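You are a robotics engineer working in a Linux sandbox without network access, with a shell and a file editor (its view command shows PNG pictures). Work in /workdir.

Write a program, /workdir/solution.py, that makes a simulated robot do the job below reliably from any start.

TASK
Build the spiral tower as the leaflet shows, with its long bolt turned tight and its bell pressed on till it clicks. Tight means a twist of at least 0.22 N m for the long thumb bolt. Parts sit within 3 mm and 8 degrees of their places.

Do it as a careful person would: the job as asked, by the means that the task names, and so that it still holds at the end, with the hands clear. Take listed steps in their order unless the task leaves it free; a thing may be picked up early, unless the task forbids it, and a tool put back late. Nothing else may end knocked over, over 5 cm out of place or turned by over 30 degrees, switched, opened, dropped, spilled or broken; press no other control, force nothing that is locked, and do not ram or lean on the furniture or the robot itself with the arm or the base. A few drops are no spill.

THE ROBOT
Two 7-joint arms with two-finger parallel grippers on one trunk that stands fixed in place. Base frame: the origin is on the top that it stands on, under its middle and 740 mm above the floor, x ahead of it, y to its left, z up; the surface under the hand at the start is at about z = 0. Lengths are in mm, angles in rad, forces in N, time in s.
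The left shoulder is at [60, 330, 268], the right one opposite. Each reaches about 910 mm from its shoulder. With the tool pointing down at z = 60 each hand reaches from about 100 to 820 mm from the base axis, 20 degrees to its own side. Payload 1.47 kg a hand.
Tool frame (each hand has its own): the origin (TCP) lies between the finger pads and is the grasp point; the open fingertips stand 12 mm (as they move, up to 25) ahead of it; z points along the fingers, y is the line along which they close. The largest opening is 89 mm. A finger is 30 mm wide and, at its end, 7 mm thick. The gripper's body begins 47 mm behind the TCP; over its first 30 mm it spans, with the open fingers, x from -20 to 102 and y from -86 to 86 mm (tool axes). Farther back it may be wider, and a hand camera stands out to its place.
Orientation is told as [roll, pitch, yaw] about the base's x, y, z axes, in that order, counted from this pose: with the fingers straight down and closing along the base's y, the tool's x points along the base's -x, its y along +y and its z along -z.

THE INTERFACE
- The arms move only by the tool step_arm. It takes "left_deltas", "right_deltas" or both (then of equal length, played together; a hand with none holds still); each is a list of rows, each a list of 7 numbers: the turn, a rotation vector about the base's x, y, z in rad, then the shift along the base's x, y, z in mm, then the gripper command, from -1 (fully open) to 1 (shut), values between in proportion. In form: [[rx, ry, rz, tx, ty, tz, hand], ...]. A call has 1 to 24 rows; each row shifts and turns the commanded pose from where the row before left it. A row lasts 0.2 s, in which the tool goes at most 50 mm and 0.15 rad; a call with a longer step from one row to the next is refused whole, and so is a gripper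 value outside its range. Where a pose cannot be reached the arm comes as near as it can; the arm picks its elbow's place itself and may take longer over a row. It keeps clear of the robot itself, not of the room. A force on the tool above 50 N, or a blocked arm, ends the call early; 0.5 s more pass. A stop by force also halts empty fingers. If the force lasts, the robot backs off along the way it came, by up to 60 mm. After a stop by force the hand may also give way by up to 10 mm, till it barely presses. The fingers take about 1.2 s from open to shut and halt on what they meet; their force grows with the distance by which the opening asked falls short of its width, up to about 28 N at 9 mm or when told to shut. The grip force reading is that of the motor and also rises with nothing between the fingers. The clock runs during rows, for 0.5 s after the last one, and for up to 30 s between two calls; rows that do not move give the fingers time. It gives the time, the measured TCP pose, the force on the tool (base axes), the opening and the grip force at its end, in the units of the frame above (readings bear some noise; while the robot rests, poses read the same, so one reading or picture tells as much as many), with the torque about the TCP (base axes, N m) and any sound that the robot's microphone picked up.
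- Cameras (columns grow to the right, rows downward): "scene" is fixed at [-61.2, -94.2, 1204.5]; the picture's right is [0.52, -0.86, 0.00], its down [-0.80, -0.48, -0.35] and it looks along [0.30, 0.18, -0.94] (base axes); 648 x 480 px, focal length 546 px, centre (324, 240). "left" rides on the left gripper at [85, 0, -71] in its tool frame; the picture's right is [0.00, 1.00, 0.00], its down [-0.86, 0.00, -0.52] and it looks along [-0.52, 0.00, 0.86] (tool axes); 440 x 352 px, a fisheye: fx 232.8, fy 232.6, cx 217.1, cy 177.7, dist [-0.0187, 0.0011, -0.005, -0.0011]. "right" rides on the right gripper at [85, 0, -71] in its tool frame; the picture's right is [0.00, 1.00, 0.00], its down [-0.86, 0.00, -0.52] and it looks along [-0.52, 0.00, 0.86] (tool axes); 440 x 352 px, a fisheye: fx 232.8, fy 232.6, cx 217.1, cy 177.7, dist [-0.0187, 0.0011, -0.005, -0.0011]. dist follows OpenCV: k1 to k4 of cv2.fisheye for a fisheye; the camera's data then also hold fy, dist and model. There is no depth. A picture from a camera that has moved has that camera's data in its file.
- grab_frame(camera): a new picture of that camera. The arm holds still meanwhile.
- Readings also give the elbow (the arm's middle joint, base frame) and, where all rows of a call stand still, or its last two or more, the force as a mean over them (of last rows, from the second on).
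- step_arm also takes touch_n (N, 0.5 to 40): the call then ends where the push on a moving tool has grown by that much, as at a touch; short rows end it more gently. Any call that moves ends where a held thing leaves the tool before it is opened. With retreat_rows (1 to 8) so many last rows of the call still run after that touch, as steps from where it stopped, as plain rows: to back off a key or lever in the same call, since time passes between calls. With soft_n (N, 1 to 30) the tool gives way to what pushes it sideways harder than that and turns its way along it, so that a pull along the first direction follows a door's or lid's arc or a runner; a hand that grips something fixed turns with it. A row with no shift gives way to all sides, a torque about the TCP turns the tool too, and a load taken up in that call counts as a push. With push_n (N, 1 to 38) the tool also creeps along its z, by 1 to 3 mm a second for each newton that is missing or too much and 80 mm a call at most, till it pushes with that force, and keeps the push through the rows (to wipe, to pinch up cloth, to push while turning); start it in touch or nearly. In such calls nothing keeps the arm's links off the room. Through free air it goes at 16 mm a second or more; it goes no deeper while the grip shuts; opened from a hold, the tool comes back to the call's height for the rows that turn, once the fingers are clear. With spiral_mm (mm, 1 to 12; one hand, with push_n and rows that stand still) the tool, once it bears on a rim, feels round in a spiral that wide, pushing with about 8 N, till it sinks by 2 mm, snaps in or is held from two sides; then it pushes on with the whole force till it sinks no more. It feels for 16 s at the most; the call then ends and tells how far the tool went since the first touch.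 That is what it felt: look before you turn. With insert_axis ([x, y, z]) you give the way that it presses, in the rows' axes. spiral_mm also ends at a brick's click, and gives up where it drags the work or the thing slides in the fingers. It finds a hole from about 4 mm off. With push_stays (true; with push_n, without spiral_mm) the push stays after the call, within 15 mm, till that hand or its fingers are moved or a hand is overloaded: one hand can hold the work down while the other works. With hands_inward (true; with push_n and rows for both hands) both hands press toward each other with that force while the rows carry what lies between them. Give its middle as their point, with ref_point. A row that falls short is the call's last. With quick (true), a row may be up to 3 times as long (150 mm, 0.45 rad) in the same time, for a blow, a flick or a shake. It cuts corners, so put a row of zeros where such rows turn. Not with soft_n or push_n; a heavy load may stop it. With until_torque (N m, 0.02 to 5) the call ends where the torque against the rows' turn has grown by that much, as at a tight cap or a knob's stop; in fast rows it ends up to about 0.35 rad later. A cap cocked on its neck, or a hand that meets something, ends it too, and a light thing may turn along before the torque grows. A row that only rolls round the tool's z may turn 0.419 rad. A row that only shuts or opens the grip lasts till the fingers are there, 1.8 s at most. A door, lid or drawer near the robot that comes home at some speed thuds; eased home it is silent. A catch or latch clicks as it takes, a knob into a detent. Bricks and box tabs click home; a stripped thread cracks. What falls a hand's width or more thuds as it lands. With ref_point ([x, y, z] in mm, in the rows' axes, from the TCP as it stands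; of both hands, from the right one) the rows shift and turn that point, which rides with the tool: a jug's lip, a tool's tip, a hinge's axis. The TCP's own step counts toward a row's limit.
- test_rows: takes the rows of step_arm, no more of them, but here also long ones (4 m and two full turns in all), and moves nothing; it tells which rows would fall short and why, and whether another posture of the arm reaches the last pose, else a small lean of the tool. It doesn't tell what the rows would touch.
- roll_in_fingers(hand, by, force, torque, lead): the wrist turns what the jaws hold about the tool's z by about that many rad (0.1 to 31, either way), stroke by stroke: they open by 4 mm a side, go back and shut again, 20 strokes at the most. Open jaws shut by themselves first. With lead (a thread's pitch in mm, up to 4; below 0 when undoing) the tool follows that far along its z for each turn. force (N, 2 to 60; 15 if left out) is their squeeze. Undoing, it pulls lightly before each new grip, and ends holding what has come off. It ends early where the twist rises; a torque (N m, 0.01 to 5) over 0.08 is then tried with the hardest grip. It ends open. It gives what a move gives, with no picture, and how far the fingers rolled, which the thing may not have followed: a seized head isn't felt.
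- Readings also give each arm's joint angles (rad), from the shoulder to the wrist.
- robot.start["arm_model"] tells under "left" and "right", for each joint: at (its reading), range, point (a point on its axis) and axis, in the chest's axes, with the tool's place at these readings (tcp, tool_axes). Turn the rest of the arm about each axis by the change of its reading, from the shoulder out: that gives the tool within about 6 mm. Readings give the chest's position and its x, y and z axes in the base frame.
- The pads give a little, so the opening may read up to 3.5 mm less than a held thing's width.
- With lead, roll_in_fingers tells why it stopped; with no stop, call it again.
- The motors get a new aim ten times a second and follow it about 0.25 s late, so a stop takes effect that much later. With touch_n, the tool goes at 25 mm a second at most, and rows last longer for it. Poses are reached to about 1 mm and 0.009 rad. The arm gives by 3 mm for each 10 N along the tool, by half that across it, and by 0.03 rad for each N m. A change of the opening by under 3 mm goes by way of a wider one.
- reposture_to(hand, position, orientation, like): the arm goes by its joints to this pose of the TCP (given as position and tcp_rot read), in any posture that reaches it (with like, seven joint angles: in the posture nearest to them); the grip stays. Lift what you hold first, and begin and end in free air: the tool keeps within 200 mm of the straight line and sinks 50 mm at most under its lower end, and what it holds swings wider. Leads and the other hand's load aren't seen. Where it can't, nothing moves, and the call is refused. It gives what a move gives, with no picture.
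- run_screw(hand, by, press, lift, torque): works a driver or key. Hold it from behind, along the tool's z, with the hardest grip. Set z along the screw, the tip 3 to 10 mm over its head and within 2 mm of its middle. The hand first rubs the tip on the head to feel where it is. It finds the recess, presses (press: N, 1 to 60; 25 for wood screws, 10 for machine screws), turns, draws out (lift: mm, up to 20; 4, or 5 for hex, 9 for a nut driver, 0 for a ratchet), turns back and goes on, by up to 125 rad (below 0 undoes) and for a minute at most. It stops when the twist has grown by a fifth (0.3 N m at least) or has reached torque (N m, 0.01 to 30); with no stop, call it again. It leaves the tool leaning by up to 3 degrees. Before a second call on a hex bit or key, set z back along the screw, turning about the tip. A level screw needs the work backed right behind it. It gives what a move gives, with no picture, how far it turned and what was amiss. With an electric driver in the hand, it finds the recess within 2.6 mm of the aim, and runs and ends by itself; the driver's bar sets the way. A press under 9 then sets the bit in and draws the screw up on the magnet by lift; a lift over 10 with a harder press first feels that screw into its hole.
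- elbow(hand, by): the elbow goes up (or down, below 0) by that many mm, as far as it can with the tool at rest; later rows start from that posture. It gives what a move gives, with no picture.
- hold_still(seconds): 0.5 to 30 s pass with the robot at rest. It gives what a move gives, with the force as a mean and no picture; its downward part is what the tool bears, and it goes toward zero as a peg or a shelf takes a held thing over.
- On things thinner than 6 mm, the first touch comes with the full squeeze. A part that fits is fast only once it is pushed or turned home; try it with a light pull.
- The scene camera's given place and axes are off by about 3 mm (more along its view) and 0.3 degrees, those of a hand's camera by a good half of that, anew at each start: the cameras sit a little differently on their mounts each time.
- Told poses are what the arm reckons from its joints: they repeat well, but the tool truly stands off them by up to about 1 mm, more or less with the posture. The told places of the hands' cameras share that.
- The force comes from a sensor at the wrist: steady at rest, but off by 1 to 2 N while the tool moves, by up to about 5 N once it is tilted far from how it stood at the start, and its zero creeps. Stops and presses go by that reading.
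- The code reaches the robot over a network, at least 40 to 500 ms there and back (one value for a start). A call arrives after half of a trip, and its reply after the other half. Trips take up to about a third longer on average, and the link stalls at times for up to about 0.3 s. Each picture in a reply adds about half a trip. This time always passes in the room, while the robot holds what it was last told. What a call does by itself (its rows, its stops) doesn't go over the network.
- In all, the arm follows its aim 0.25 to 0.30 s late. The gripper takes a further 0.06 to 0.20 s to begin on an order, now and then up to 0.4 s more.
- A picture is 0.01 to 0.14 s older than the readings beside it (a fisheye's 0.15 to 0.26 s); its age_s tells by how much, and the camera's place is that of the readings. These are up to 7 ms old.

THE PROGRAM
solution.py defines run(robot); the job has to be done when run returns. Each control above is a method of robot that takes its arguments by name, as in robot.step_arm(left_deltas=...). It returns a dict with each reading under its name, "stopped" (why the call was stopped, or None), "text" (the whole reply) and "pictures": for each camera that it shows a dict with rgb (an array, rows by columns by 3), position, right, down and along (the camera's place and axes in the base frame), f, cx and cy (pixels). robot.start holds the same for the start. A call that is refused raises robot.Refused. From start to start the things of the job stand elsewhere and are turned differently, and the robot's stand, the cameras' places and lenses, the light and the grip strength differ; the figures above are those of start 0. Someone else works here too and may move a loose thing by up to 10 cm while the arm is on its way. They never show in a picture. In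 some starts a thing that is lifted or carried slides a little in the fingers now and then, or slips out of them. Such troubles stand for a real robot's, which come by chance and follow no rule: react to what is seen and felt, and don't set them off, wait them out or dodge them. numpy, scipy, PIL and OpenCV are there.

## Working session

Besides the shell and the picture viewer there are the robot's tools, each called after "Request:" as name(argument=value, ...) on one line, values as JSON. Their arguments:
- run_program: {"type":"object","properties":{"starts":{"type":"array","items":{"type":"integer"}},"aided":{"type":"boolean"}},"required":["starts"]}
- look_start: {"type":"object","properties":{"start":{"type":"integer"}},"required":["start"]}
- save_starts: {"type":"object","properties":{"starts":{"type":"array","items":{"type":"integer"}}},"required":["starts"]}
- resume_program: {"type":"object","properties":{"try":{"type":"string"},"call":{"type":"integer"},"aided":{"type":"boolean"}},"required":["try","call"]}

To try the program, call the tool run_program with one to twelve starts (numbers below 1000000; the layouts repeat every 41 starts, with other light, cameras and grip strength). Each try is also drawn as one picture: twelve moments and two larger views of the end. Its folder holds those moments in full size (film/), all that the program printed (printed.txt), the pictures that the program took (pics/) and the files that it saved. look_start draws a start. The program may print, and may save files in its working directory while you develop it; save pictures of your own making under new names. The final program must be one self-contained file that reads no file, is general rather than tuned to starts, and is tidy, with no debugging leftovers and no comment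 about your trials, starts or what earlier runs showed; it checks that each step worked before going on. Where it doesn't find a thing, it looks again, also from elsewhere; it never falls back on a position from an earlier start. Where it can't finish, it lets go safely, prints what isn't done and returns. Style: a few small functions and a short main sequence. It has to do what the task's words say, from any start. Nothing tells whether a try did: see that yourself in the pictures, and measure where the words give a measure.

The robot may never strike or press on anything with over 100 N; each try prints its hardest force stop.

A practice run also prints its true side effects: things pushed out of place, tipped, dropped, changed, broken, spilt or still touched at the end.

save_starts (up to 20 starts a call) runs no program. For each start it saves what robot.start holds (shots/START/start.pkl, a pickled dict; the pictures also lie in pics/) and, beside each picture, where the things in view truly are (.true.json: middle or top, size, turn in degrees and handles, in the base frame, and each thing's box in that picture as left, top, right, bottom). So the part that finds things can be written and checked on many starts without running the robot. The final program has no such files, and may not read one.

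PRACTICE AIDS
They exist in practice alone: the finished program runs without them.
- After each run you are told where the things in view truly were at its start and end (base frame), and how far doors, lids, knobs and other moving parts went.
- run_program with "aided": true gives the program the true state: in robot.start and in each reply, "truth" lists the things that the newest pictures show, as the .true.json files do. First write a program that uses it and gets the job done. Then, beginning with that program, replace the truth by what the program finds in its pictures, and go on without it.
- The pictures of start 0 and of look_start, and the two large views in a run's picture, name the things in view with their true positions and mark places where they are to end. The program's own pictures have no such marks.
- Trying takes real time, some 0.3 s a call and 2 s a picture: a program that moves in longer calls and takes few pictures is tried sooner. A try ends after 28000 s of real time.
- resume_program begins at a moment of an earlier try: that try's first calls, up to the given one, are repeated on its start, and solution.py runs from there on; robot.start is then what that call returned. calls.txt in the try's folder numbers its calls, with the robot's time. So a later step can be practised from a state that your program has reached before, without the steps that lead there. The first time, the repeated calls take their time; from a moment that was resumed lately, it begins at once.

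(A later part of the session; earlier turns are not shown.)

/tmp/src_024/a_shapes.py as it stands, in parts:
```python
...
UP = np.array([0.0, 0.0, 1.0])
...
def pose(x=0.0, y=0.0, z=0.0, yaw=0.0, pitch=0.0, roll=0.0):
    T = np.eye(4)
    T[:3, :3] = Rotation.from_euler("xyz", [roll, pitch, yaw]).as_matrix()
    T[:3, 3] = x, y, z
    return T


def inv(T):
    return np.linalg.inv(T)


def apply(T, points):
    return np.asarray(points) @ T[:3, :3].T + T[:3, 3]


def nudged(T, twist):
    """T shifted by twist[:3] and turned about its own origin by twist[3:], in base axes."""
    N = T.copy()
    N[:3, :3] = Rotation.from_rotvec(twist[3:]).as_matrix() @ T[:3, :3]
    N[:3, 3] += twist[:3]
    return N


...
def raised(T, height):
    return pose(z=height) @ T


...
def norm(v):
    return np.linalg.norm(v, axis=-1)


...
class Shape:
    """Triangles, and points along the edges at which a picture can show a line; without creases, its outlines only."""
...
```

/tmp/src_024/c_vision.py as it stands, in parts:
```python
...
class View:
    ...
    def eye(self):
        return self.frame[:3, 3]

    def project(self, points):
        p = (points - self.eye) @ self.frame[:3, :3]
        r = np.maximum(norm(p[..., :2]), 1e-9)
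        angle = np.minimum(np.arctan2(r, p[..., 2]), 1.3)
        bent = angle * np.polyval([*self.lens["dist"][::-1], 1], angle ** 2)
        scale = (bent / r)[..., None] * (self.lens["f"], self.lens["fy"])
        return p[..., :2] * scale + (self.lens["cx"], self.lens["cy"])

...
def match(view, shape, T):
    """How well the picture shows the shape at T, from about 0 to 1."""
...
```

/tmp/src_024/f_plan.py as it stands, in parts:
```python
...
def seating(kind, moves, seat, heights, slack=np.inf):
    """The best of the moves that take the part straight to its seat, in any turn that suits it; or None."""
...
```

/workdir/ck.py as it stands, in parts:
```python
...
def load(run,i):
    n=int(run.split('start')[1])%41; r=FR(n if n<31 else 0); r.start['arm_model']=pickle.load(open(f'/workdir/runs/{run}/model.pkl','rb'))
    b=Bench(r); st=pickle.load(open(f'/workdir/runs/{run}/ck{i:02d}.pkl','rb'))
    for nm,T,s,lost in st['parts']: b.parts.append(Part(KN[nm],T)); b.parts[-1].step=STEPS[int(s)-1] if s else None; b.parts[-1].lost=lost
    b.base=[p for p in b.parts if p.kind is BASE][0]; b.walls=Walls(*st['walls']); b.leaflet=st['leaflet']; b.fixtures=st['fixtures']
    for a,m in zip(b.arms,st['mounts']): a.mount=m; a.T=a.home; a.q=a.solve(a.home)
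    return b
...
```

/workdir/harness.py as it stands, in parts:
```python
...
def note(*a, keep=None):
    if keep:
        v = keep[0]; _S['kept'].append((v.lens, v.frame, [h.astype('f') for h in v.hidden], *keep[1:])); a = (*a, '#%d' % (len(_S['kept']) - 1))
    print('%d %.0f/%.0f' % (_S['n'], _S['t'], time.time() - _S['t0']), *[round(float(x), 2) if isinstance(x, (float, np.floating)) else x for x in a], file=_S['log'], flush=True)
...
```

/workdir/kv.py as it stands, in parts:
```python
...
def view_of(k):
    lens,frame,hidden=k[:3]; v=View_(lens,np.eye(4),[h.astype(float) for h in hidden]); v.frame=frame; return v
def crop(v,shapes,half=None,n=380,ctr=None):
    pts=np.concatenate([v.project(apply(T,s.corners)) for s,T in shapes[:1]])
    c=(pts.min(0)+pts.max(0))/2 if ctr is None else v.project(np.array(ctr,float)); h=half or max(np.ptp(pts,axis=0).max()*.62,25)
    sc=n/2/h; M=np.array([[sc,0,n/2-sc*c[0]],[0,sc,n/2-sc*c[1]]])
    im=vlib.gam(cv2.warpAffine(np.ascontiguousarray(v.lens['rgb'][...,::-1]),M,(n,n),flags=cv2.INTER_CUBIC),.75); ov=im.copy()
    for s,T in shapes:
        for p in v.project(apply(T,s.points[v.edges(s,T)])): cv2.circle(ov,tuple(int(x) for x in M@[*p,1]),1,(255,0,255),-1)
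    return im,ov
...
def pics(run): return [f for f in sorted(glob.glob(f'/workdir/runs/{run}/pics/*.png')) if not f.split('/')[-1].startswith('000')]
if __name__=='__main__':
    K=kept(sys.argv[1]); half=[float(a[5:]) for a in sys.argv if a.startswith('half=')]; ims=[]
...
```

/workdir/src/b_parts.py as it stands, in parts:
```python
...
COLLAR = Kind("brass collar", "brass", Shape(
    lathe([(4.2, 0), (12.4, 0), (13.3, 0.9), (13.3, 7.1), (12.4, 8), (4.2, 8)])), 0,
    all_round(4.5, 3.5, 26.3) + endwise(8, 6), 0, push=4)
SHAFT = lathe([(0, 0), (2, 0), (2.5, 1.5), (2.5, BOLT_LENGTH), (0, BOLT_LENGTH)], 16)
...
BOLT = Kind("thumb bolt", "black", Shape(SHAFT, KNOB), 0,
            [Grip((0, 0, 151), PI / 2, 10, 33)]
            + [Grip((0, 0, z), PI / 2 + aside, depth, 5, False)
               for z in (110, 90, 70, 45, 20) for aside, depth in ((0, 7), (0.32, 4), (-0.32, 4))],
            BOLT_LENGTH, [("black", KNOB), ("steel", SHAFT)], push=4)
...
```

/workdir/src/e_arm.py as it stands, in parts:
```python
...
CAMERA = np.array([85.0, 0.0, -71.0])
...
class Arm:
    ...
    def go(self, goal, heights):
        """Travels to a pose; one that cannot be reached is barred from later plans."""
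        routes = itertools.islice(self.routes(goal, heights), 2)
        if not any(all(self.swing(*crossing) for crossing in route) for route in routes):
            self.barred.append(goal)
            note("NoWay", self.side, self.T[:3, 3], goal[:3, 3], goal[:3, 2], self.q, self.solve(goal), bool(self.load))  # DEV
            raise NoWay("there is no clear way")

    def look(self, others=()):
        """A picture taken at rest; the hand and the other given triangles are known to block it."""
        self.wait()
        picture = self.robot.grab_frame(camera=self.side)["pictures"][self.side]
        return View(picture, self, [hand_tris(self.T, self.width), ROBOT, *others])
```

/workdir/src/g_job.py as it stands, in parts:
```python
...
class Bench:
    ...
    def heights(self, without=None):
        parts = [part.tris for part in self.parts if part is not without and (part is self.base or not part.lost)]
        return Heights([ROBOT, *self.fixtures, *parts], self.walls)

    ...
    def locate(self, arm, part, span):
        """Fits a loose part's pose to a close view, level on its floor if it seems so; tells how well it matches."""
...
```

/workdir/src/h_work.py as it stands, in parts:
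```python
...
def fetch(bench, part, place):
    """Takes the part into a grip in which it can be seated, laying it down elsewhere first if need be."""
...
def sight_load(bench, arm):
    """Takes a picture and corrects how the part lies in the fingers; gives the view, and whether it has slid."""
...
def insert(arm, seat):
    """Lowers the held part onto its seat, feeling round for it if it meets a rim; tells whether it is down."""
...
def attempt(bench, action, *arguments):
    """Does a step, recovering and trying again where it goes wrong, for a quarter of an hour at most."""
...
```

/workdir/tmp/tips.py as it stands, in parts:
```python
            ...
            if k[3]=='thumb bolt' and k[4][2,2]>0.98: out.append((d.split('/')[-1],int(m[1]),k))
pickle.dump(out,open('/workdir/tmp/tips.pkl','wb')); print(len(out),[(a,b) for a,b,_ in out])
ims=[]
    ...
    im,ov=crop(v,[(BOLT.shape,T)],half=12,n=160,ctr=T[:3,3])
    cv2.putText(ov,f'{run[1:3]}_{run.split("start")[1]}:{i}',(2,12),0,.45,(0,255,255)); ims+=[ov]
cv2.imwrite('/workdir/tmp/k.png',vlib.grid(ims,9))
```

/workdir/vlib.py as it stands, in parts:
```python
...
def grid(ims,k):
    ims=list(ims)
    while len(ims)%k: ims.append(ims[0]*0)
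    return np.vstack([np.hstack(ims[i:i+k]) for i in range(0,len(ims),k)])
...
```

View /workdir/tmp/k.png

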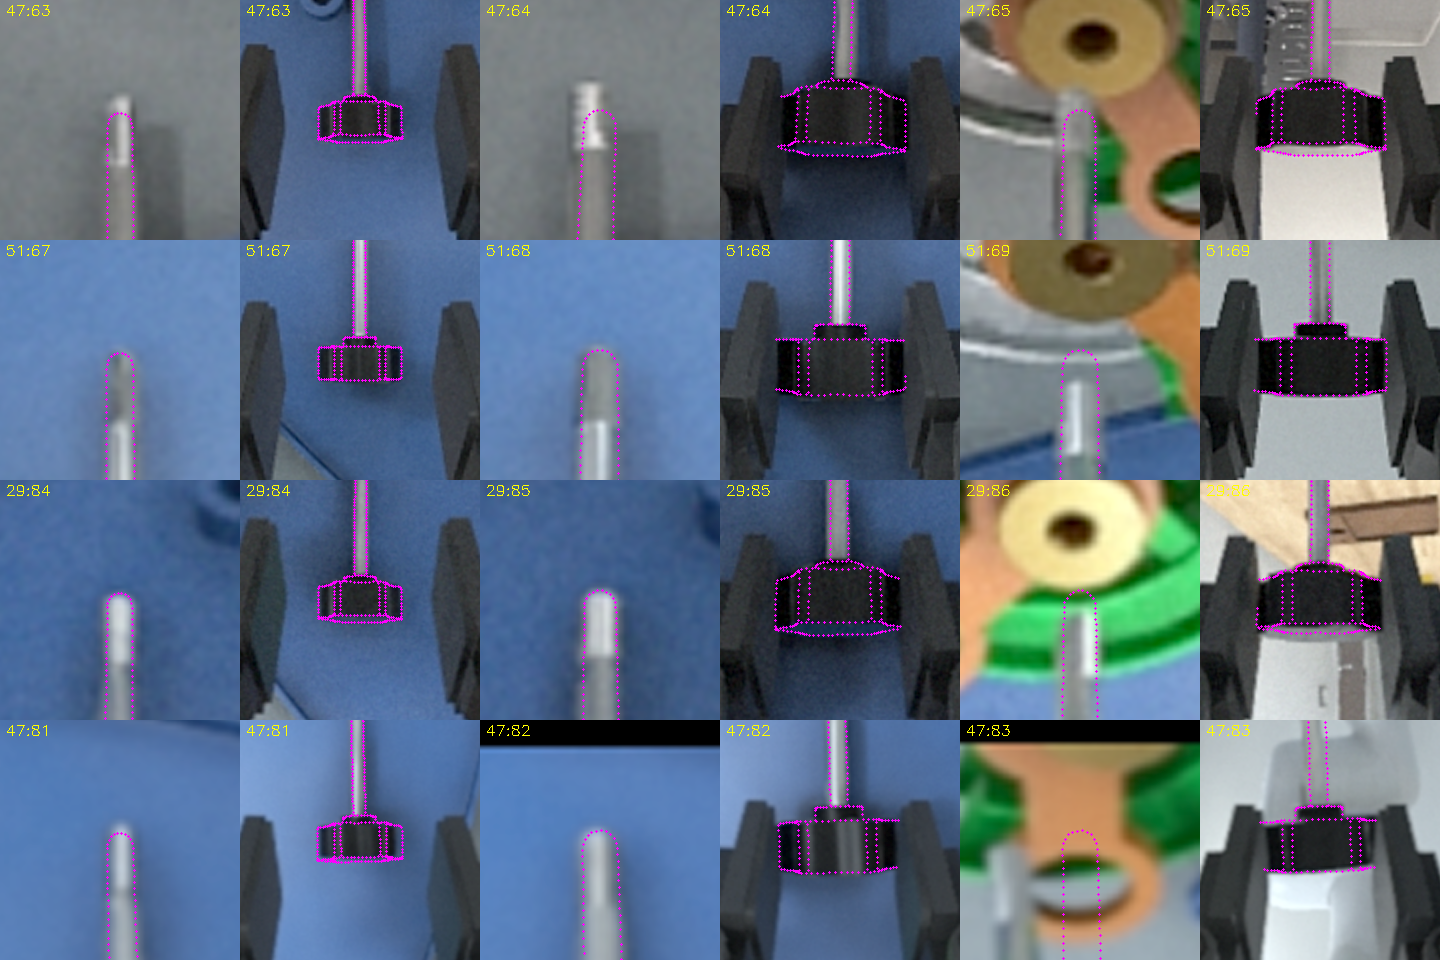

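```bash
cd /workdir && sed -n 1,124p src/a_shapes.py; grep -n "HOVER *[=,]" src/*.py | head -3
```

```text
import contextlib
import copy
import functools
import itertools
import re
from dataclasses import dataclass, replace
from typing import NamedTuple

import cv2
import numpy as np
from scipy.spatial import ConvexHull
from scipy.spatial.transform import Rotation

PI = np.pi
UP = np.array([0.0, 0.0, 1.0])


# ---------------------------------------------------------------- poses

def pose(x=0.0, y=0.0, z=0.0, yaw=0.0, pitch=0.0, roll=0.0):
    T = np.eye(4)
    T[:3, :3] = Rotation.from_euler("xyz", [roll, pitch, yaw]).as_matrix()
    T[:3, 3] = x, y, z
    return T


def inv(T):
    return np.linalg.inv(T)


def apply(T, points):
    return np.asarray(points) @ T[:3, :3].T + T[:3, 3]


def nudged(T, twist):
    """T shifted by twist[:3] and turned about its own origin by twist[3:], in base axes."""
    N = T.copy()
    N[:3, :3] = Rotation.from_rotvec(twist[3:]).as_matrix() @ T[:3, :3]
    N[:3, 3] += twist[:3]
    return N


def twist_between(A, B):
    return np.r_[B[:3, 3] - A[:3, 3], Rotation.from_matrix(B[:3, :3] @ A[:3, :3].T).as_rotvec()]


def raised(T, height):
    return pose(z=height) @ T


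def near(A, B, distance, angle):
    away = twist_between(A, B)
    return norm(away[:3]) < distance and norm(away[3:]) < angle


def at_least(T, level):
    return raised(T, max(0, level - T[2, 3]))


def wrap(angle):
    return (angle + PI) % (2 * PI) - PI


def heading(T):
    return np.arctan2(T[1, 0], T[0, 0])


def norm(v):
    return np.linalg.norm(v, axis=-1)


# ---------------------------------------------------------------- shapes

def loft(sections, closed=False):
    """Outward triangles of the solid through a row of equally long loops."""
    a = np.asarray(sections, float)
    b = np.roll(a, -1, 0)
    caps = []
    if not closed:
        caps = [[s[0], s[i], s[i + 1]] for s in (a[0][::-1], a[-1]) for i in range(1, len(s) - 1)]
        a, b = a[:-1], b[:-1]
    c, d = np.roll(a, -1, 1), np.roll(b, -1, 1)
    tris = np.concatenate([np.stack(t, 2).reshape(-1, 3, 3) for t in ((a, c, d), (a, d, b))]
                          + [np.reshape(caps, (-1, 3, 3))])
    return tris if np.linalg.det(tris).sum() > 0 else tris[:, ::-1]


def lathe(profile, sides=32, x=0.0, y=0.0):
    """The solid swept by a loop of (radius, height) about an upright axis."""
    angles = PI / 2 + np.arange(sides) * 2 * PI / sides
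    return loft([[(x + r * np.cos(a), y + r * np.sin(a), z) for r, z in profile] for a in angles], True)


def ring(inner, outer, z0, z1, **where):
    return lathe([(inner, z0), (outer, z0), (outer, z1), (inner, z1)], **where)


def box(x0, x1, y0, y1, z0, z1):
    return loft([[(x0, y0, z), (x1, y0, z), (x1, y1, z), (x0, y1, z)] for z in (z0, z1)])


class Shape:
    """Triangles, and points along the edges at which a picture can show a line; without creases, its outlines only."""

    def __init__(self, *solids, spacing=1.5, creases=True):
        tris = np.concatenate(solids)
        normals = np.cross(tris[:, 1] - tris[:, 0], tris[:, 2] - tris[:, 0])
        keep = norm(normals) > 1e-6
        self.tris, self.normals = tris[keep], normals[keep] / norm(normals[keep])[:, None]
        self.corners = np.unique(self.tris.reshape(-1, 3).round(3), axis=0)
        self.centre = np.average(self.tris.sum(1) / 4, 0, np.linalg.det(self.tris))
        faces, rows = {}, []
        for tri, normal in zip(self.tris.round(3) + 0.0, self.normals):
            for a, b in zip(tri, np.roll(tri, 1, 0)):
                faces[(*a, *b)] = normal
        for ends, left in faces.items():
            right = faces.get(ends[3:] + ends[:3])
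            if right is not None and ends[:3] < ends[3:] and left @ right < 0.998:
                a, b = np.reshape(ends, (2, 3))
                count = max(1, round(norm(b - a) / spacing))
                rows += [(a + (b - a) * (i + 0.5) / count, (b - a) / norm(b - a), left, right)
                         for i in range(count)]
        self.points, self.tangents, self.left, self.right = np.swapaxes(rows, 0, 1)
        self.sharp = creases & (np.sum(self.left * self.right, 1) < 0.8)
src/f_plan.py:5:LOOK_HEIGHT, HOVER, RETREAT = 70.0, 24.0, 55.0
```

```bash
cd /workdir && cat > tmp/tips2.py <<'E'
import sys,re; sys.path.insert(0,'/workdir')
from kv import *
out=pickle.load(open('/workdir/tmp/tips.pkl','rb'))
ROD=Shape(SHAFT)
def swung(T,shift):
    knob=apply(T,(0,0,151)); 
    return pose(*knob)@nudged(np.eye(4),np.r_[0,0,0,np.cross(T[:3,3]-knob,shift)/151**2])@pose(*-knob)@T
def find_tip(view,T,dbg=None):
    side=np.cross(T[:3,2],view.eye-T[:3,3]); side/=norm(side); fore=np.cross(T[:3,2],side)
    T=max((swung(T,a*side) for a in np.arange(-18,18.1,0.75)),key=lambda T:match(view,ROD,T))
    steps=np.arange(-19,19.1,0.5)
    spots=T[:3,3]+steps[:,None,None]*fore+np.linspace(-4.5,4.5,13)[:,None]*side
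    tone=cv2.remap(view.tone,view.project(spots).astype(np.float32),None,cv2.INTER_LINEAR)
    behind=np.linspace(tone[:,0],tone[:,-1],13,axis=1)
    c=norm(tone-behind)[:,4:9].mean(1); stands=c/(c+C1)
    j=np.zeros(len(steps)); j[3:-3]=norm(tone[6:,4:9]-tone[:-6,4:9]).mean(1); j=j/(j+C2)
    W=14
    step=np.convolve(stands,np.r_[-np.ones(W),0,np.ones(W)]/W,'same')
    score=step+WJ*j-(steps/SP)**2
    score[abs(steps)>12]=-9
    b=steps[score.argmax()]
    return swung(T,(b-OFF)*fore),b
C1,C2,WJ,SP,OFF=6,8,0.5,25,2.0
if __name__=='__main__':
    ims=[];rng=np.random.default_rng(1)
    for run,i,k in out:
        v=view_of(k); T=k[4]; T2,b=find_tip(v,T)
        res=[find_tip(v,swung(T2,np.r_[rng.uniform(-6,6,2),0]))[0][:3,3]-T2[:3,3] for _ in range(4)]
        im,ov=crop(v,[(BOLT.shape,T2)],half=14,n=160,ctr=T2[:3,3])
        cv2.putText(ov,f'{run[1:3]}_{run.split("start")[1]}:{i}',(2,12),0,.45,(0,255,255)); cv2.putText(ov,f'{b-OFF:.1f} {norm(np.array(res)).max():.1f}',(2,155),0,.45,(0,255,255)); ims+=[ov]
    cv2.imwrite('/workdir/tmp/k.png',vlib.grid(ims,9))
E
OMP_NUM_THREADS=1 python tmp/tips2.py
```

```text
(no output)
```

View /workdir/tmp/k.png

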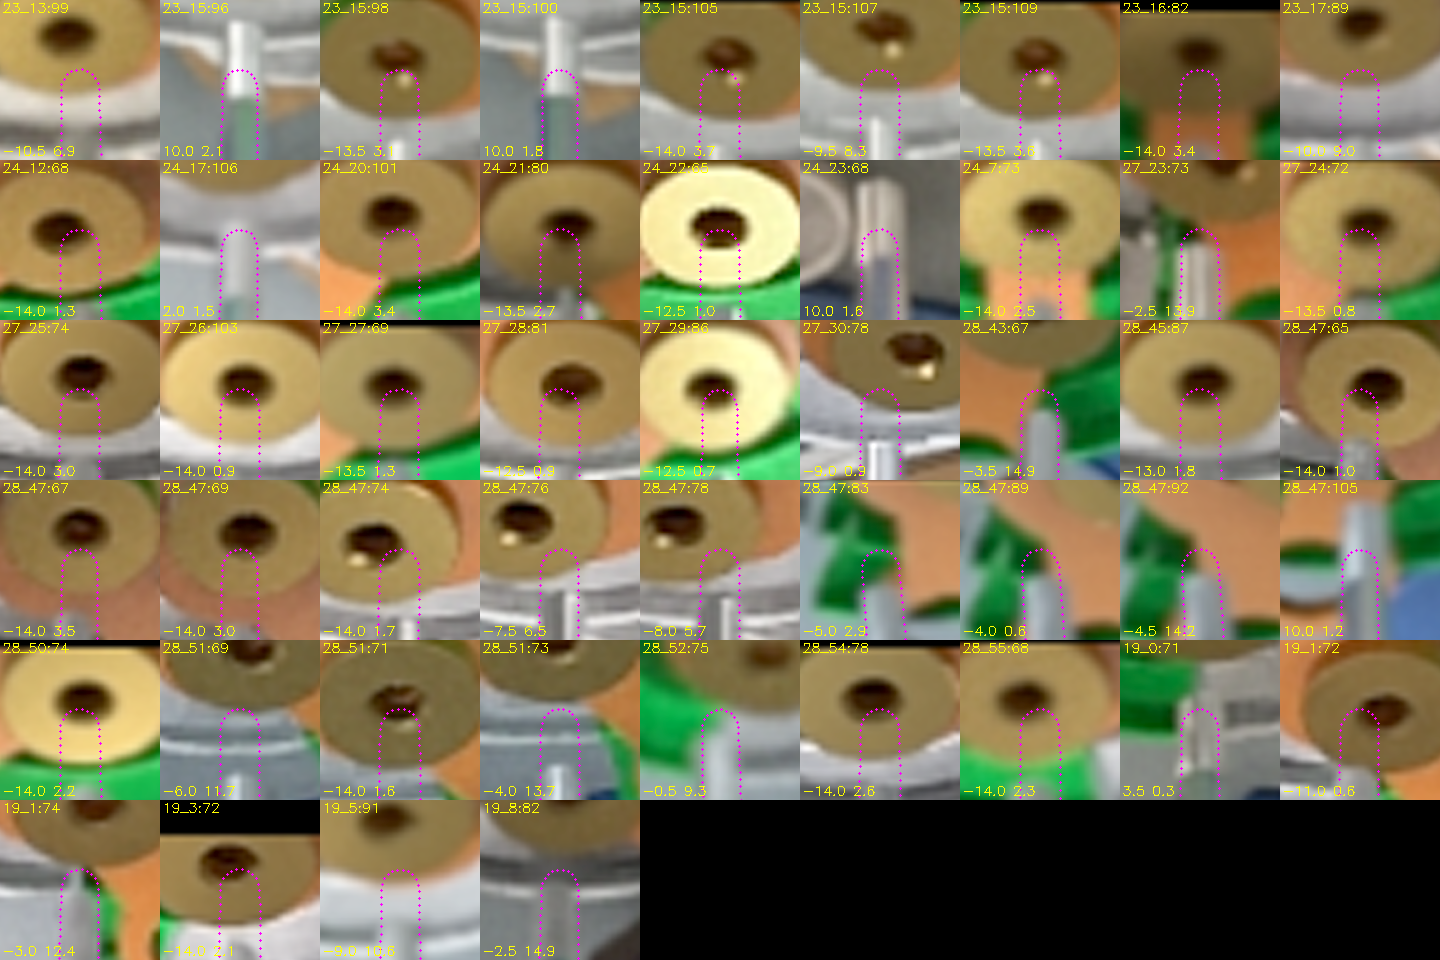

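```bash
cd /workdir && sed -i 's/fore=np.cross(T\[:3,2\],side)/fore=np.cross(side,T[:3,2])/' tmp/tips2.py && OMP_NUM_THREADS=1 python tmp/tips2.py
```

```text
(no output)
```

View /workdir/tmp/k.png

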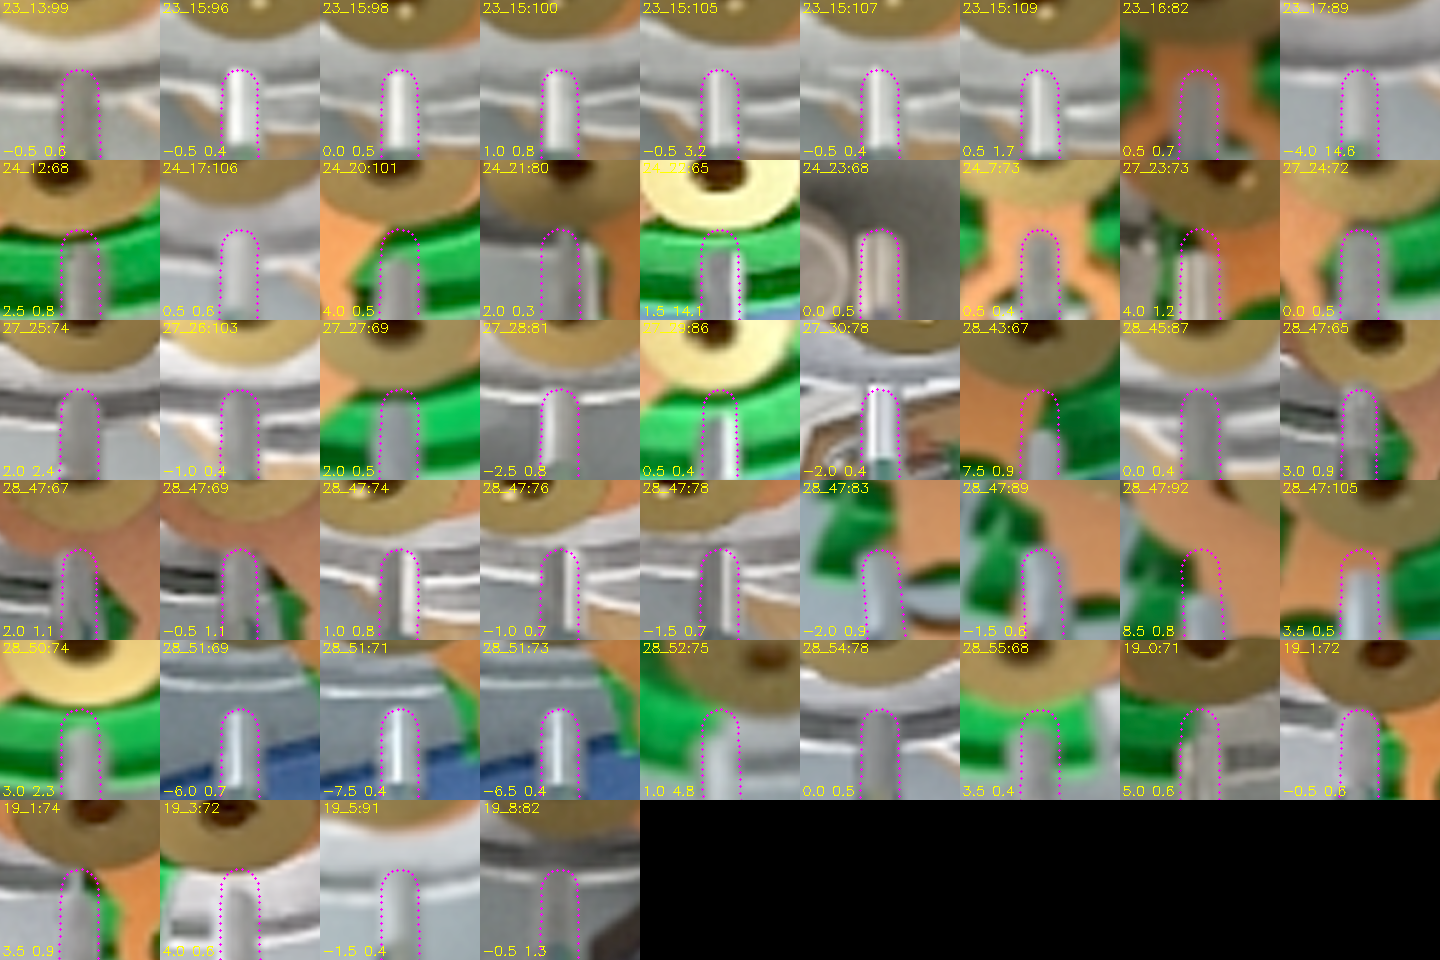

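```bash
cd /workdir && cat harness.py build.sh sub.py && sed -n 1,336p src/e_arm.py | sed -n '95,336p'; grep -h " aim " runs/02[478]_start*/log.txt | wc -l
```

```text
# ================= development harness
import pickle, time, traceback, os
np.set_printoptions(precision=2, suppress=True, linewidth=200)
_S = dict(cap=1e9, log=None, kept=[], t=0, n=0, t0=0)
def note(*a, keep=None):
    if keep:
        v = keep[0]; _S['kept'].append((v.lens, v.frame, [h.astype('f') for h in v.hidden], *keep[1:])); a = (*a, '#%d' % (len(_S['kept']) - 1))
    print('%d %.0f/%.0f' % (_S['n'], _S['t'], time.time() - _S['t0']), *[round(float(x), 2) if isinstance(x, (float, np.floating)) else x for x in a], file=_S['log'], flush=True)
class _Robot:
    def __init__(s, r): s.r = r; s.start = r.start; s.Refused = r.Refused
    def __getattr__(s, name):
        def call(**k):
            try: r = getattr(s.r, name)(**k)
            except s.Refused as e: note('REFUSED', name, e); raise
            _S['n'] += 1
            if 'time_s' in r:
                dt = r['time_s'] - _S['t']; _S['t'] = r['time_s']
                if _S['t'] > _S['cap']: _S['cap'] = 1e9; raise RuntimeError('step took too long')
                extra = [l for l in r['text'].split('\n') if l and not l.startswith(('left_', 'right_', 'time_s', 'chest', 'stops so')) and 'joints allow' not in l]
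                extra = [e for e in extra if 'changed by as much as was asked' not in e]
                if extra and extra != _S.get('extra'): note('  >', name, [e[:170 if name != 'roll_in_fingers' else 600] for e in extra])
                _S['extra'] = extra
                if name == 'reposture_to':
                    e = np.array(r[k['hand'] + '_joint angles']) - k['like']
                    if abs(e).max() > .4 or VERBOSE: note('  swing', k['hand'], np.round(k['position']), 'dt', round(dt, 1), 'dq', e)
            return r
        return call
_KINDS = {k.name: k for k in KINDS}
def _save(b, i):
    st = dict(parts=[(p.kind.name, p.T, [s is p.step for s in STEPS].index(True) + 1 if p.step else 0, p.lost) for p in b.parts], walls=tuple(b.walls), leaflet=b.leaflet, fixtures=b.fixtures,
              mounts=[a.mount for a in b.arms], n=_S['n'], step=i)
    pickle.dump(st, open('ck%02d.pkl' % i, 'wb')); note('=== step', i, _NAMES[min(i, 17)])
def _load(b, f):
    st = pickle.load(open(f, 'rb')); b.parts = []
    for n, T, s, lost in st['parts']: b.parts.append(Part(_KINDS[n], T)); b.parts[-1].step = STEPS[s - 1] if s else None; b.parts[-1].lost = lost
    b.base = [p for p in b.parts if p.kind is BASE][0]; b.walls = Walls(*st['walls']); b.leaflet = st['leaflet']; b.fixtures = st['fixtures']
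    for a, m in zip(b.arms, st['mounts']): a.mount = m; a.command = float(np.clip(1 - 2 * a.width / 89, -1, 1))
    _S['n'] = st['n']; return st['step']
_TODO = [t for s in STEPS for t in [(complete, s)] + [(tighten,)] * (s.kind is BOLT)]
_NAMES = [t[1].kind.name if len(t) > 1 else 'tighten' for t in _TODO] + ['end']
def _orbit(b, i):
    ps = [p for p in b.parts if not p.step and (p.lost or p.tried)]
    for p in ps[:1]:
        for dx, dy, t in ((0, 0, 1.57), (-110, 0, 3.14), (0, 110, 1.57), (0, -110, -1.57), (90, 0, 0.8)):
            v = b.view_from(pose(np.clip(p.middle[0], 230, 480) + dx, p.middle[1] + dy, 290), (t, 2.4, -2.4, 1.57, -1.57))
            if v: note('orbit', keep=(v, p.kind.name, p.T))
def run(robot):
    _S['log'] = open('log.txt', 'w'); _S['t0'] = time.time()
    if RESUME: robot.start.setdefault('arm_model', pickle.load(open(os.path.dirname(RESUME) + '/model.pkl', 'rb')))
    pickle.dump(robot.start['arm_model'], open('model.pkl', 'wb'))
    b = Bench(_Robot(robot)); i = first = 0
    try:
        if RESUME: i = first = _load(b, RESUME)
        else: attempt(b, Bench.survey)
        for i in range(first, min(LAST, len(_TODO))):
            _S['cap'] = (_S['t'] or robot.start['time_s']) + 1100; _save(b, i); attempt(b, *_TODO[i])
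        _S['cap'] = 1e9
        _save(b, max(first, min(LAST, len(_TODO))))
        EXTRA(b)
        withdraw(b)
    except Exception as e:
        note(traceback.format_exc()); print('FAILED step', i, repr(e)[:200])
        try: _save(b, 99); _orbit(b, i)
        except Exception: note(traceback.format_exc())
    pickle.dump(_S['kept'], open('kept.pkl', 'wb'))
if 'EXTRA' not in globals():
    def EXTRA(b): pass
#!/bin/bash
# build.sh dev [LAST] [RESUME ck] [extra.py]  |  build.sh final
cd /workdir
if [ "$1" = final ]; then cat src/*.py | grep -v '# DEV$' > solution.py
else cat src/*.py harness.py $4 > solution.py; echo "LAST=${2:-99}; RESUME='${3:+/workdir/$3}'; VERBOSE=${V:-0}" >> solution.py; fi
python lint.py
def sub(f,*pairs):
    f='/workdir/'+f; s=open(f).read()
    for a,b in pairs:
        assert a in s,(f,a); s=s.replace(a,b)
    open(f,'w').write(s)
def between(f,a,b,new):
    f='/workdir/'+f; s=open(f).read(); i=s.index(a); j=s.index(b,i) if b else len(s); open(f,'w').write(s[:i]+new+s[j:])
        return min(self.above(apply(T, fingers)), self.above(apply(T, body), wide=True) - 4)


class Walls(NamedTuple):
    right: float
    left: float
    front: float

    def enclose(self, point):
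        return self.right < point[1] < self.left and 0 < point[0] < self.front


# ---------------------------------------------------------------- the arms

JOINT_RANGES = np.array([(-2.6, 2.6), (-1.2, 1.8), (-1, 1), (0.65, 3.06), (-1.3, 1.3), (0.2, 2.7), (-2.85, 2.85)])


class Arm:
    def __init__(self, robot, side):
        self.robot, self.side, self.mount = robot, side, np.eye(4)
        self.model = {key: np.array(value, float) for key, value in robot.start["arm_model"][side].items()}
        self.chest = pose(*robot.start["chest position"])
        self.shoulder = apply(self.chest, self.model["point"][0])
        self.outward = np.sign(self.shoulder[1])
        self.home = pose(*self.shoulder[:2], 550) @ pose(260, yaw=PI) @ DOWN
        self.command, self.load, self.clicked = -1.0, None, False
        self.neighbour, self.solved, self.barred = None, {}, []
        self.read(robot.start)

    def read(self, reply):
        roll, pitch, yaw = reply[self.side + "_tcp_rot"]
        self.T = pose(*reply[self.side + "_position"], yaw, pitch, roll) @ DOWN
        self.q = np.array(reply[self.side + "_joint angles"])
        self.width, self.force = reply[self.side + "_gripper_width"], np.array(reply[self.side + "_contact_force"])
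        self.time = reply["time_s"]
        self.clicked |= bool(re.search("heard.*(snap|click)", reply["text"]))
        return reply.get("stopped")

    def chain(self, q):
        """The tool's pose, and a point on and the axis of each joint, at these joint angles."""
        m, R, t, points, axes = self.model, np.eye(3), self.chest[:3, 3], [], []
        for turn, point, axis in zip(Rotation.from_rotvec(m["axis"] * (q - m["at"])[:, None]).as_matrix(),
                                     m["point"], m["axis"]):
            points.append(R @ point + t)
            axes.append(R @ axis)
            R, t = R @ turn, points[-1] - R @ turn @ point
        T = np.eye(4)
        T[:3, :3], T[:3, 3] = R @ m["tool_axes"].T, R @ m["tcp"] + t
        return T, np.array(points), np.array(axes)

    def bend(self, T):
        """Joint angles, elbow straight up, that put the TCP and the tool's z as in T; the roll is left open."""
        wrist = T[:3, 3] - 247 * T[:3, 2] - self.shoulder
        q = np.array([np.arctan2(wrist[1], wrist[0]) * self.model["axis"][0, 2], 0, 0, 2, 0, 1.2, 0])
        for _ in range(25):
            now, points, axes = self.chain(q)
            miss = np.r_[(T[:3, 3] - now[:3, 3]) / 300, T[:3, 2] - now[:3, 2]]
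            if norm(miss) < 2e-3:
                return q
            J = np.c_[np.cross(axes, now[:3, 3] - points) / 300, np.cross(axes, now[:3, 2])].T * (1, 1, 0, 1, 1, 1, 0)
            step = np.linalg.solve(J.T @ J + 1e-3 * np.eye(7), J.T @ miss)
            q = q + step * min(1, 0.5 / abs(step).max())
        return None

    def posture(self, T):
        """Joint angles for a tool pose, whatever the joints' ranges; None if it is too far."""
        key = tuple(np.round(np.r_[T[:3, 3], 200 * T[:3, 2]]))
        if key not in self.solved:
            q = self.bend(T) if norm(T[:3, 3] - 247 * T[:3, 2] - self.shoulder) < 730 else None
            self.solved[key] = None if q is None else (q, *self.chain(q))
        if self.solved[key] is None:
            return None
        q, now, _, axes = self.solved[key]
        return np.r_[q[:6], np.arctan2(np.cross(now[:3, 0], T[:3, 0]) @ axes[6], now[:3, 0] @ T[:3, 0])]

    def solve(self, T):
        """Joint angles for a tool pose that is well within reach, else None."""
        q = self.posture(T)
        return q if q is not None and np.all((JOINT_RANGES[:, 0] < q) & (q < JOINT_RANGES[:, 1])) else None

    def balls(self, q):
        """Centres and radii of balls that enclose the arm, from the shoulder to the camera."""
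        T, at, _ = self.chain(q)
        centres = [at[0], (at[0] + at[2]) / 2, at[3], (at[3] + at[4]) / 2, at[4], at[6], *apply(T, [(0, 0, -70), CAMERA])]
        return np.array(centres), np.array([75, 75, 88, 75, 62, 55, 70, 35])

    def gap(self, q):
        """The room between this arm and the rest of the robot: the mast, and the other arm at its home."""
        (centres, radii), (others, their_radii) = self.balls(q), self.neighbour
        return min(np.min(norm(centres[:, None] - others) - radii[:, None] - their_radii),
                   np.min(norm(centres[:, :2]) - radii) - 20)

    def clear(self, q, heights, give=0):
        """Whether the arm, with its elbow's broad hinge, is clear of the room and of the robot, but for some give."""
        (centres, radii), (_, at, axes) = self.balls(q), self.chain(q)
        centres, radii = np.vstack([centres[2:6], at[3] + 58 * self.outward * axes[3]]), np.r_[radii[2:6], 52]
        rim = np.array([-UP] + [(np.cos(a), np.sin(a), -0.6) for a in np.arange(12) * PI / 6])
        points = centres[:, None] + (radii[:, None, None] - give) * rim
        return heights.above(points, wide=True) > 0 and self.gap(q) > -give

    def reaches(self, T, heights, rise=0):
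        """Whether the arm can hold the tool at T and at a rise above it."""
        poses = [raised(T, z) for z in {0, rise}]
        return (all(self.solve(P) is not None and self.clear(self.solve(P), heights) for P in poses)
                and not any(near(P, bar, 25, 0.22) for P in poses for bar in self.barred))

    def outline(self):
        """Points of the hand and of what it holds, in the tool frame."""
        points = hand_points(round(self.width), 0)
        return np.concatenate([points[0][::3], points[1]] + (
            [apply(self.load.held, self.load.kind.shape.points[::3])] if self.load else []))

    def rows(self, rows, **options):
        """Runs rows of (shift, turn); tells why they were stopped, if they were."""
        rows = [[*map(float, row[3:]), *map(float, row[:3]), self.command] for row in rows]
        for first in range(0, len(rows), 24):
            stopped = self.read(self.robot.step_arm(**{self.side + "_deltas": rows[first:first + 24]}, **options))
            if stopped:
                return stopped
        return None

    def line(self, T, step=20.0, **options):
        """Moves the tool straight to T."""
        twist = twist_between(self.T, T)
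        count = int(max(norm(twist[:3]) / step, norm(twist[3:]) / 0.08)) + 1
        return self.rows([twist / count] * count, **options)

    def move(self, T, step=25.0, **options):
        """Moves the tool straight to T through what should be free air."""
        stopped = self.line(T, step, **options)
        if not stopped and norm(self.T[:3, 3] - T[:3, 3]) > 4:
            stopped = self.line(T, step, **options)
        if stopped:
            raise Trouble(stopped)
        if norm(self.T[:3, 3] - T[:3, 3]) > 6:
            self.barred.append(T)
            raise NoWay("the hand fell short")

    def reposture(self, T):
        """Goes to T by the joints, so that the elbow stays as planned; tells whether the robot agreed."""
        try:
            stopped = self.read(self.robot.reposture_to(
                hand=self.side, position=T[:3, 3].tolist(), like=self.solve(T).tolist(),
                orientation=Rotation.from_matrix((T @ DOWN)[:3, :3]).as_euler("xyz").tolist()))
        except self.robot.Refused:
            return False
        if stopped:
            self.barred += [T] * ("blocked" in stopped)
            raise Trouble(stopped)
        return True

    def back_off(self, way):
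        """Draws the hand away; where the robot shuns that line, by the joints or, gently, a little homeward."""
        T = pose(*way) @ self.T
        try:
            self.move(T)
        except NoWay:
            if self.solve(T) is None or not self.reposture(T):
                homeward = (self.home - T)[:2, 3]
                self.move(pose(*homeward * 60 / max(60, norm(homeward))) @ T, touch_n=6)

    def settle(self, T, point=(0, 0, 0)):
        """Moves to T and corrects until a point that rides with the tool is closely there."""
        for _ in range(4):
            self.move(T, 12)
            if norm((apply(T, point) - apply(self.T, point)) * (1, 1, 0.3)) < 0.35:
                break

    def grip(self, opening):
        command = float(np.clip(1 - 2 * opening / FULLY_OPEN, -1, 1))
        if command != self.command:
            self.command = command
            self.wait()

    def wait(self, rows=1):
        self.rows([np.zeros(6)] * rows)

    def draw_clear(self, screens, heights):
        """Slides the hand and its load into the open where they are close to a wall or under the leaflet."""
        start, points = self.T, apply(self.T, self.outline())
        if screens.above(points, wide=True) > -3:
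            return
        for rise, distance, bearing in itertools.product((6, 30), (15, 30, 45, 60), np.arange(12) * PI / 6):
            shift = distance * np.array([np.cos(bearing), np.sin(bearing), 0])
            path, end = [points + rise * UP + part * shift for part in np.linspace(0, 1, 12)], pose(*shift + rise * UP) @ start
            if screens.above(path[-1], wide=True) > 0 and self.solve(end) is not None and all(
                    heights.buried(later) <= screens.buried(later) <= screens.buried(path[0]) for later in path[1:]):
                note("draw clear", shift, rise)  # DEV
                self.move(raised(start, rise), 5)
                self.move(end, 5)
                return

    def crossing(self, start, goal, heights, ample, give):
        """The lowest poses above a start and a goal between which the joints can swing, and the goal; or None."""
        outline, levels = self.outline(), np.arange(min(start[2, 3], goal[2, 3]), max(start[2, 3], goal[2, 3], 330) + 60, 15)
        for level, rise in itertools.product(levels, (0, 30) if ample else (0,)):
            ends = at_least(start, level), at_least(raised(goal, rise), level)
            first, last = map(self.solve, ends)
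            if start is self.T:
                here, there = self.posture(start), self.posture(ends[0])
                first = self.q if here is None or there is None else self.q + wrap(there - here)
            if first is not None and last is not None and all(
                    heights.passes(apply(self.chain(q)[0], outline), ample)
                    and self.clear(q, heights, give * (norm(q - first) < 0.4))
                    for q in np.linspace(first, last, int(abs(last - first).max() / 0.05) + 2)):
                return *ends, goal
        return None

    def swing(self, over_start, over_goal, goal):
        """Up, across by the joints and down; tells whether the robot agreed."""
        if over_start[2, 3] > self.T[2, 3] + 2:
            self.back_off((over_start - self.T)[2, 3] * UP)
        if not self.reposture(over_goal):
            return False
        if over_goal[2, 3] > goal[2, 3] + 2:
            self.move(goal)
        return True

    def routes(self, goal, heights):
        """Clear ways to a pose as lists of crossings: direct or by a place near the shoulder; tight ones come last."""
        detours = [[pose(*self.shoulder[:2], z, bearing) @ pose(reach, yaw=PI) @ DOWN]
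                   for z, reach, bearing in itertools.product((200, 320), (380, 290), (0, 0.5, -0.5, 1, -1))]
        for (ample, give), stops in itertools.product(((True, 0), (False, 0), (False, 25), (False, 55)), [[]] + detours):
            legs = (self.crossing(*leg, heights, ample, give) for leg in zip([self.T] + stops, stops + [goal]))
            route = list(itertools.takewhile(bool, legs))
            if len(route) > len(stops):
                if not ample or stops: note("route", ample, give, len(stops))  # DEV
                yield route

    def go(self, goal, heights):
        """Travels to a pose; one that cannot be reached is barred from later plans."""
        routes = itertools.islice(self.routes(goal, heights), 2)
        if not any(all(self.swing(*crossing) for crossing in route) for route in routes):
            self.barred.append(goal)
            note("NoWay", self.side, self.T[:3, 3], goal[:3, 3], goal[:3, 2], self.q, self.solve(goal), bool(self.load))  # DEV
            raise NoWay("there is no clear way")

    def look(self, others=()):
        """A picture taken at rest; the hand and the other given triangles are known to block it."""
        self.wait()
        picture = self.robot.grab_frame(camera=self.side)["pictures"][self.side]
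        return View(picture, self, [hand_tris(self.T, self.width), ROBOT, *others])
396
```

```bash
cd /workdir && cat > tmp/x_tip.py <<'E'

def EXTRA(b):
    bolt=[p for p in b.parts if p.kind is BOLT][0]; collar=[p for p in b.parts if p.kind is COLLAR][0]
    def job(b):
        place=inv(b.base.T)@raised(pose(*collar.T[:3,3]),30)
        move=fetch(b,bolt,place); arm=move.arm
        move = seating(BOLT, [move._replace(hold=inv(bolt.held))], b.base.T @ place, b.heights(without=bolt)) or move
        b.go(arm, raised(move.goal,40)@inv(bolt.held))
        sight_load(b,arm)
        arm.move(raised(move.goal,10)@inv(bolt.held))
        b.locate(arm,collar,9)
        mouth=move.goal.copy(); mouth[:3,3]=collar.T[:3,3]+8*UP
        for dx,dy,h in ((0,0,14),(5,0,14),(-5,0,14),(0,5,14),(0,-5,14),(0,0,24),(4,4,24),(-4,-4,24),(0,0,8)):
            sight = apply(arm.T, CAMERA) - (arm.T @ bolt.held)[:3, 3]
            arm.move(pose(dx,dy)@pose(*sight * h / sight[2]) @ mouth @ inv(bolt.held))
            note('tipview',dx,dy,h,keep=(b.look(arm),'thumb bolt',arm.T@bolt.held))
    attempt(b,job)
E
./build.sh dev 0 "" tmp/x_tip.py; sed -n 1,176p src/f_plan.py
```

```text
# ---------------------------------------------------------------- choosing grips

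LOOK_HEIGHT, HOVER, RETREAT = 70.0, 24.0, 55.0
LEANS = np.radians([0, 180, *[side * lean for lean in (15, 25, 35, *range(45, 180, 10)) for side in (1, -1)]])


class Move(NamedTuple):
    cost: float
    arm: Arm
    hold: np.ndarray         # the tool's pose in the part's frame
    width: float
    skew: float = np.inf     # how far the hand leans from the best way of seating the part
    goal: np.ndarray = None
    seats: bool = False      # whether the goal is the part's seat


def skew(kind, hold):
    """Most parts are best seated with an upright hand; the bolt with a leaning one whose camera sees its tip."""
    return abs(np.arctan2(hold[2, 0], -hold[2, 2]) + 0.7 * (kind is BOLT))


def bite(grip, hold):
    """How far the line that a grip touches reaches into the pads of a hand that holds the part so."""
    x, _, z = apply(inv(hold) @ grip.frame, np.outer(np.linspace(-1, 1, 5), grip.depth * UP)).T
    return np.minimum(fingertip(grip.width) - z, 1.5 * (15 - abs(x))).max()


def holds(part, heights):
    """(cost, hold, width, skew) for each way in which a hand could close on the part as it lies."""
    steepest = 1.4 if part.T[2, 2] < -0.7 else 1.0
    for grip, flip, lean in itertools.product(part.kind.grips, (0, PI), LEANS):
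        turn = grip.frame @ pose(yaw=flip, pitch=lean) @ DOWN
        slopes = (part.T @ turn)[2, :3]
        tilt = np.arccos(np.clip(-slopes[2], -1, 1))
        options = []
        for side in (0, 5, -5, 9, -9, 12, -12) if tilt < steepest and abs(slopes[1]) < 0.45 else ():
            T = part.T @ turn @ pose(side, 0, grip.depth - fingertip(grip.width))
            hold = inv(part.T) @ raised(T, max(0, 0.2 - heights.under_hand(T, grip.width)))
            depth = bite(grip, hold)
            if depth > 2.3:
                fits = grip.fits and depth > 4
                cost = 2 * tilt + 10 / depth + abs(side) / 40 + (not fits) * (0.5 + 9 / grip.width)
                options.append((cost, hold, grip.width, skew(part.kind, turn) if fits else np.inf))
        if options:
            yield min(options, key=lambda option: option[0])


def strain(arm, T, width):
    """How awkward a pose is for the arm, and how near to what the robot shuns: its own body and the columns."""
    q, fingers = arm.solve(T), apply(T, np.concatenate(hand_points(round(width), PLAY)))
    crowding = np.max(np.where(fingers[:, 2:] < 22, 82, 74) - norm(fingers[:, None, :2] - COLUMNS))
    return (max(0, abs(q[6]) - 2.2) + 2 * max(0, 1.1 - q[3], q[3] - 2.9) + abs(q[4]) / 2 + abs(q[0]) / 4
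            + max(0, crowding) / 3 + max(0, 55 - arm.gap(q)) / 20)


def pickups(part, arms, heights):
    """The moves that pick the part up, best first; those like one that has been tried come later."""
    options = []
    for (cost, hold, width, lean), arm in itertools.product(holds(part, heights), arms):
        T = part.T @ hold
        if arm.reaches(T, heights, LOOK_HEIGHT):
            away = twist_between(arm.T, raised(T, LOOK_HEIGHT))
            cost += strain(arm, T, width) + min(norm(away[:3]) / 60 + 2 * norm(away[3:]), 0.7)
            cost += sum(0.3 + 0.6 * near(hold, old.hold, 15, 0.6) + near(hold, old.hold, 6, 0.15)
                        for old in part.tried if old.arm is arm)
            options.append(Move(cost, arm, hold, width, lean))
    return sorted(options, key=lambda move: move.cost)


def cheapest(moves):
    return min(filter(None, moves), key=lambda move: move.cost, default=None)


def first(options):
    return next(filter(None, options), None)


def delivery(move, goal, heights, rise):
    """The move, completed by a goal, or None if its hand cannot let go there."""
    arm, T = move.arm, goal @ move.hold
    if not arm.reaches(T, heights, rise):
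        return None
    room = heights.under_hand(T, move.width)
    turn = abs(arm.solve(T)[6] - arm.q[6]) / 8 if arm.load else 0
    cost = move.cost + strain(arm, T, move.width) + turn + max(0, 1 - room / 8) / 2
    return move._replace(cost=cost, goal=goal) if room > 0 else None


def seating(kind, moves, seat, heights, slack=np.inf):
    """The best of the moves that take the part straight to its seat, in any turn that suits it; or None."""
    count, best = kind.turns or 24, None
    for move in moves:
        if move.skew <= slack and (best is None or move.cost < best.cost):
            best = cheapest([best] + [delivery(move, seat @ pose(yaw=2 * PI * i / count), heights, kind.socket + HOVER)
                                      for i in range(count)])
    return best and best._replace(seats=True)


def free_places(part, rest, heights):
    """The resting pose, moved to bare level patches and turned; those nearest to the arms' best reach first."""
    rest = pose(*-apply(rest, part.kind.shape.corners.mean(0))[:2]) @ rest
    points = apply(rest, part.kind.shape.points[::2])
    spots = itertools.product(range(212, 521, 28), range(-560, 561, 28))
    for x, y in sorted(spots, key=lambda spot: norm(spot - part.middle[:2]) + 2 * abs(spot[0] - 370) + abs(spot[1])):
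        for yaw in np.arange(8) * PI / 4 + heading(part.T @ inv(rest)):
            floor = heights.at(apply(pose(x, y, 0, yaw), points), wide=True)
            if floor.max() < TRAY_FLOOR + 0.1 and np.ptp(floor) < 0.1:
                yield pose(x, y, floor[0], yaw) @ rest


def lets_go(move, rest):
    """Whether the hand stays above a bare table when the part that it holds has this pose."""
    fingers, body = (apply(rest @ move.hold, points)[:, 2].min() for points in hand_points(round(move.width), PLAY))
    return fingers > 0 and body > 4 and (rest @ move.hold)[2, 2] < -0.15


def layings(part, moves, rest, heights, tries=640):
    """For one free place after the other, the best of the moves that let the part go there in this pose."""
    moves = [move for move in moves if lets_go(move, rest)]
    for place in itertools.islice(free_places(part, rest, heights), tries * bool(moves)):
        move = cheapest(delivery(move, place, heights, HOVER + 30) for move in moves[:40]
                        if move.arm.solve(place @ move.hold @ pose(z=-RETREAT)) is not None)
        if move and move.arm.gap(move.arm.solve(place @ move.hold)) > 60:
            yield move


@functools.lru_cache(None)
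def tips_to(kind, axis, tilt):
    """The tilt at which a part comes to rest when let go about this far from its usual pose, round a level axis."""
    points = (kind.shape.corners - kind.shape.centre) @ resting_poses(kind)[0][:3, :3].T

    def level(angle):
        return -np.min(np.cos(angle) * points[:, 2] + np.sin(angle) * np.cross(axis, points)[:, 2])

    tilt += 0.1
    while (lower := min(tilt, tilt - 0.05, tilt + 0.05, key=level)) != tilt:
        tilt = lower
    return round(tilt, 1)


def tipping(part, moves, heights, most):
    """A move that lets the part go so that it tips into its usual pose, or at least to less tilt than the most."""
    kind, usual, options = part.kind, resting_poses(part.kind)[0], []
    for tilt, move, side in itertools.product(np.arange(0, 2.1, 0.1), moves, (1, -1)):
        axis = side * (usual @ move.hold)[:3, 1]
        end = tips_to(kind, tuple(axis.round(2)), tilt)
        rest = grounded(kind, nudged(usual, np.r_[0, 0, 0, tilt * axis]), 15 * (tilt - end > 1.05))
        if end < most and lets_go(move, rest):
            options.append((round(end) + abs(tilt - end) / 2, move, rest))
    options.sort(key=lambda option: option[0])
    return first(first(layings(part, [move], rest, heights, 160)) for _, move, rest in options[:16])


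def next_move(part, seat, arms, heights, cleared):
    """The move that takes the part to its seat, else one that makes that easier; cleared is the map without it."""
    kind, usual, moves = part.kind, resting_poses(part.kind)[0], pickups(part, arms, heights)
    askew = kind.turns == 1 and part.T[2, 2] < 0.995

    def after(move):
        moved = Part(kind, move.goal)
        return moved, pickups(moved, arms, Heights([*cleared.solids, moved.tris], cleared.walls))

    for slack in (0.12, 0.65):
        stagings = itertools.islice(layings(part, moves, usual, cleared), 48)
        best = (seating(kind, [] if askew and slack < 0.5 else moves, seat, cleared, slack)
                or first(move for move in stagings if seating(kind, after(move)[1], seat, cleared, slack)))
        if best:
            return best
    if lies_as_usual(kind, part.T):
        return None
    most = np.arccos(np.clip(usual[2, :3] @ part.T[2, :3], -1, 1)) - 0.3
    shifts = list(itertools.islice(layings(part, moves, grounded(kind, part.T), cleared), 0, 120, 7))
    return (first(move for move in shifts if first(layings(*after(move), usual, cleared)))
            or tipping(part, moves, cleared, most) or first(move for move in shifts if tipping(*after(move), cleared, most)))
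```

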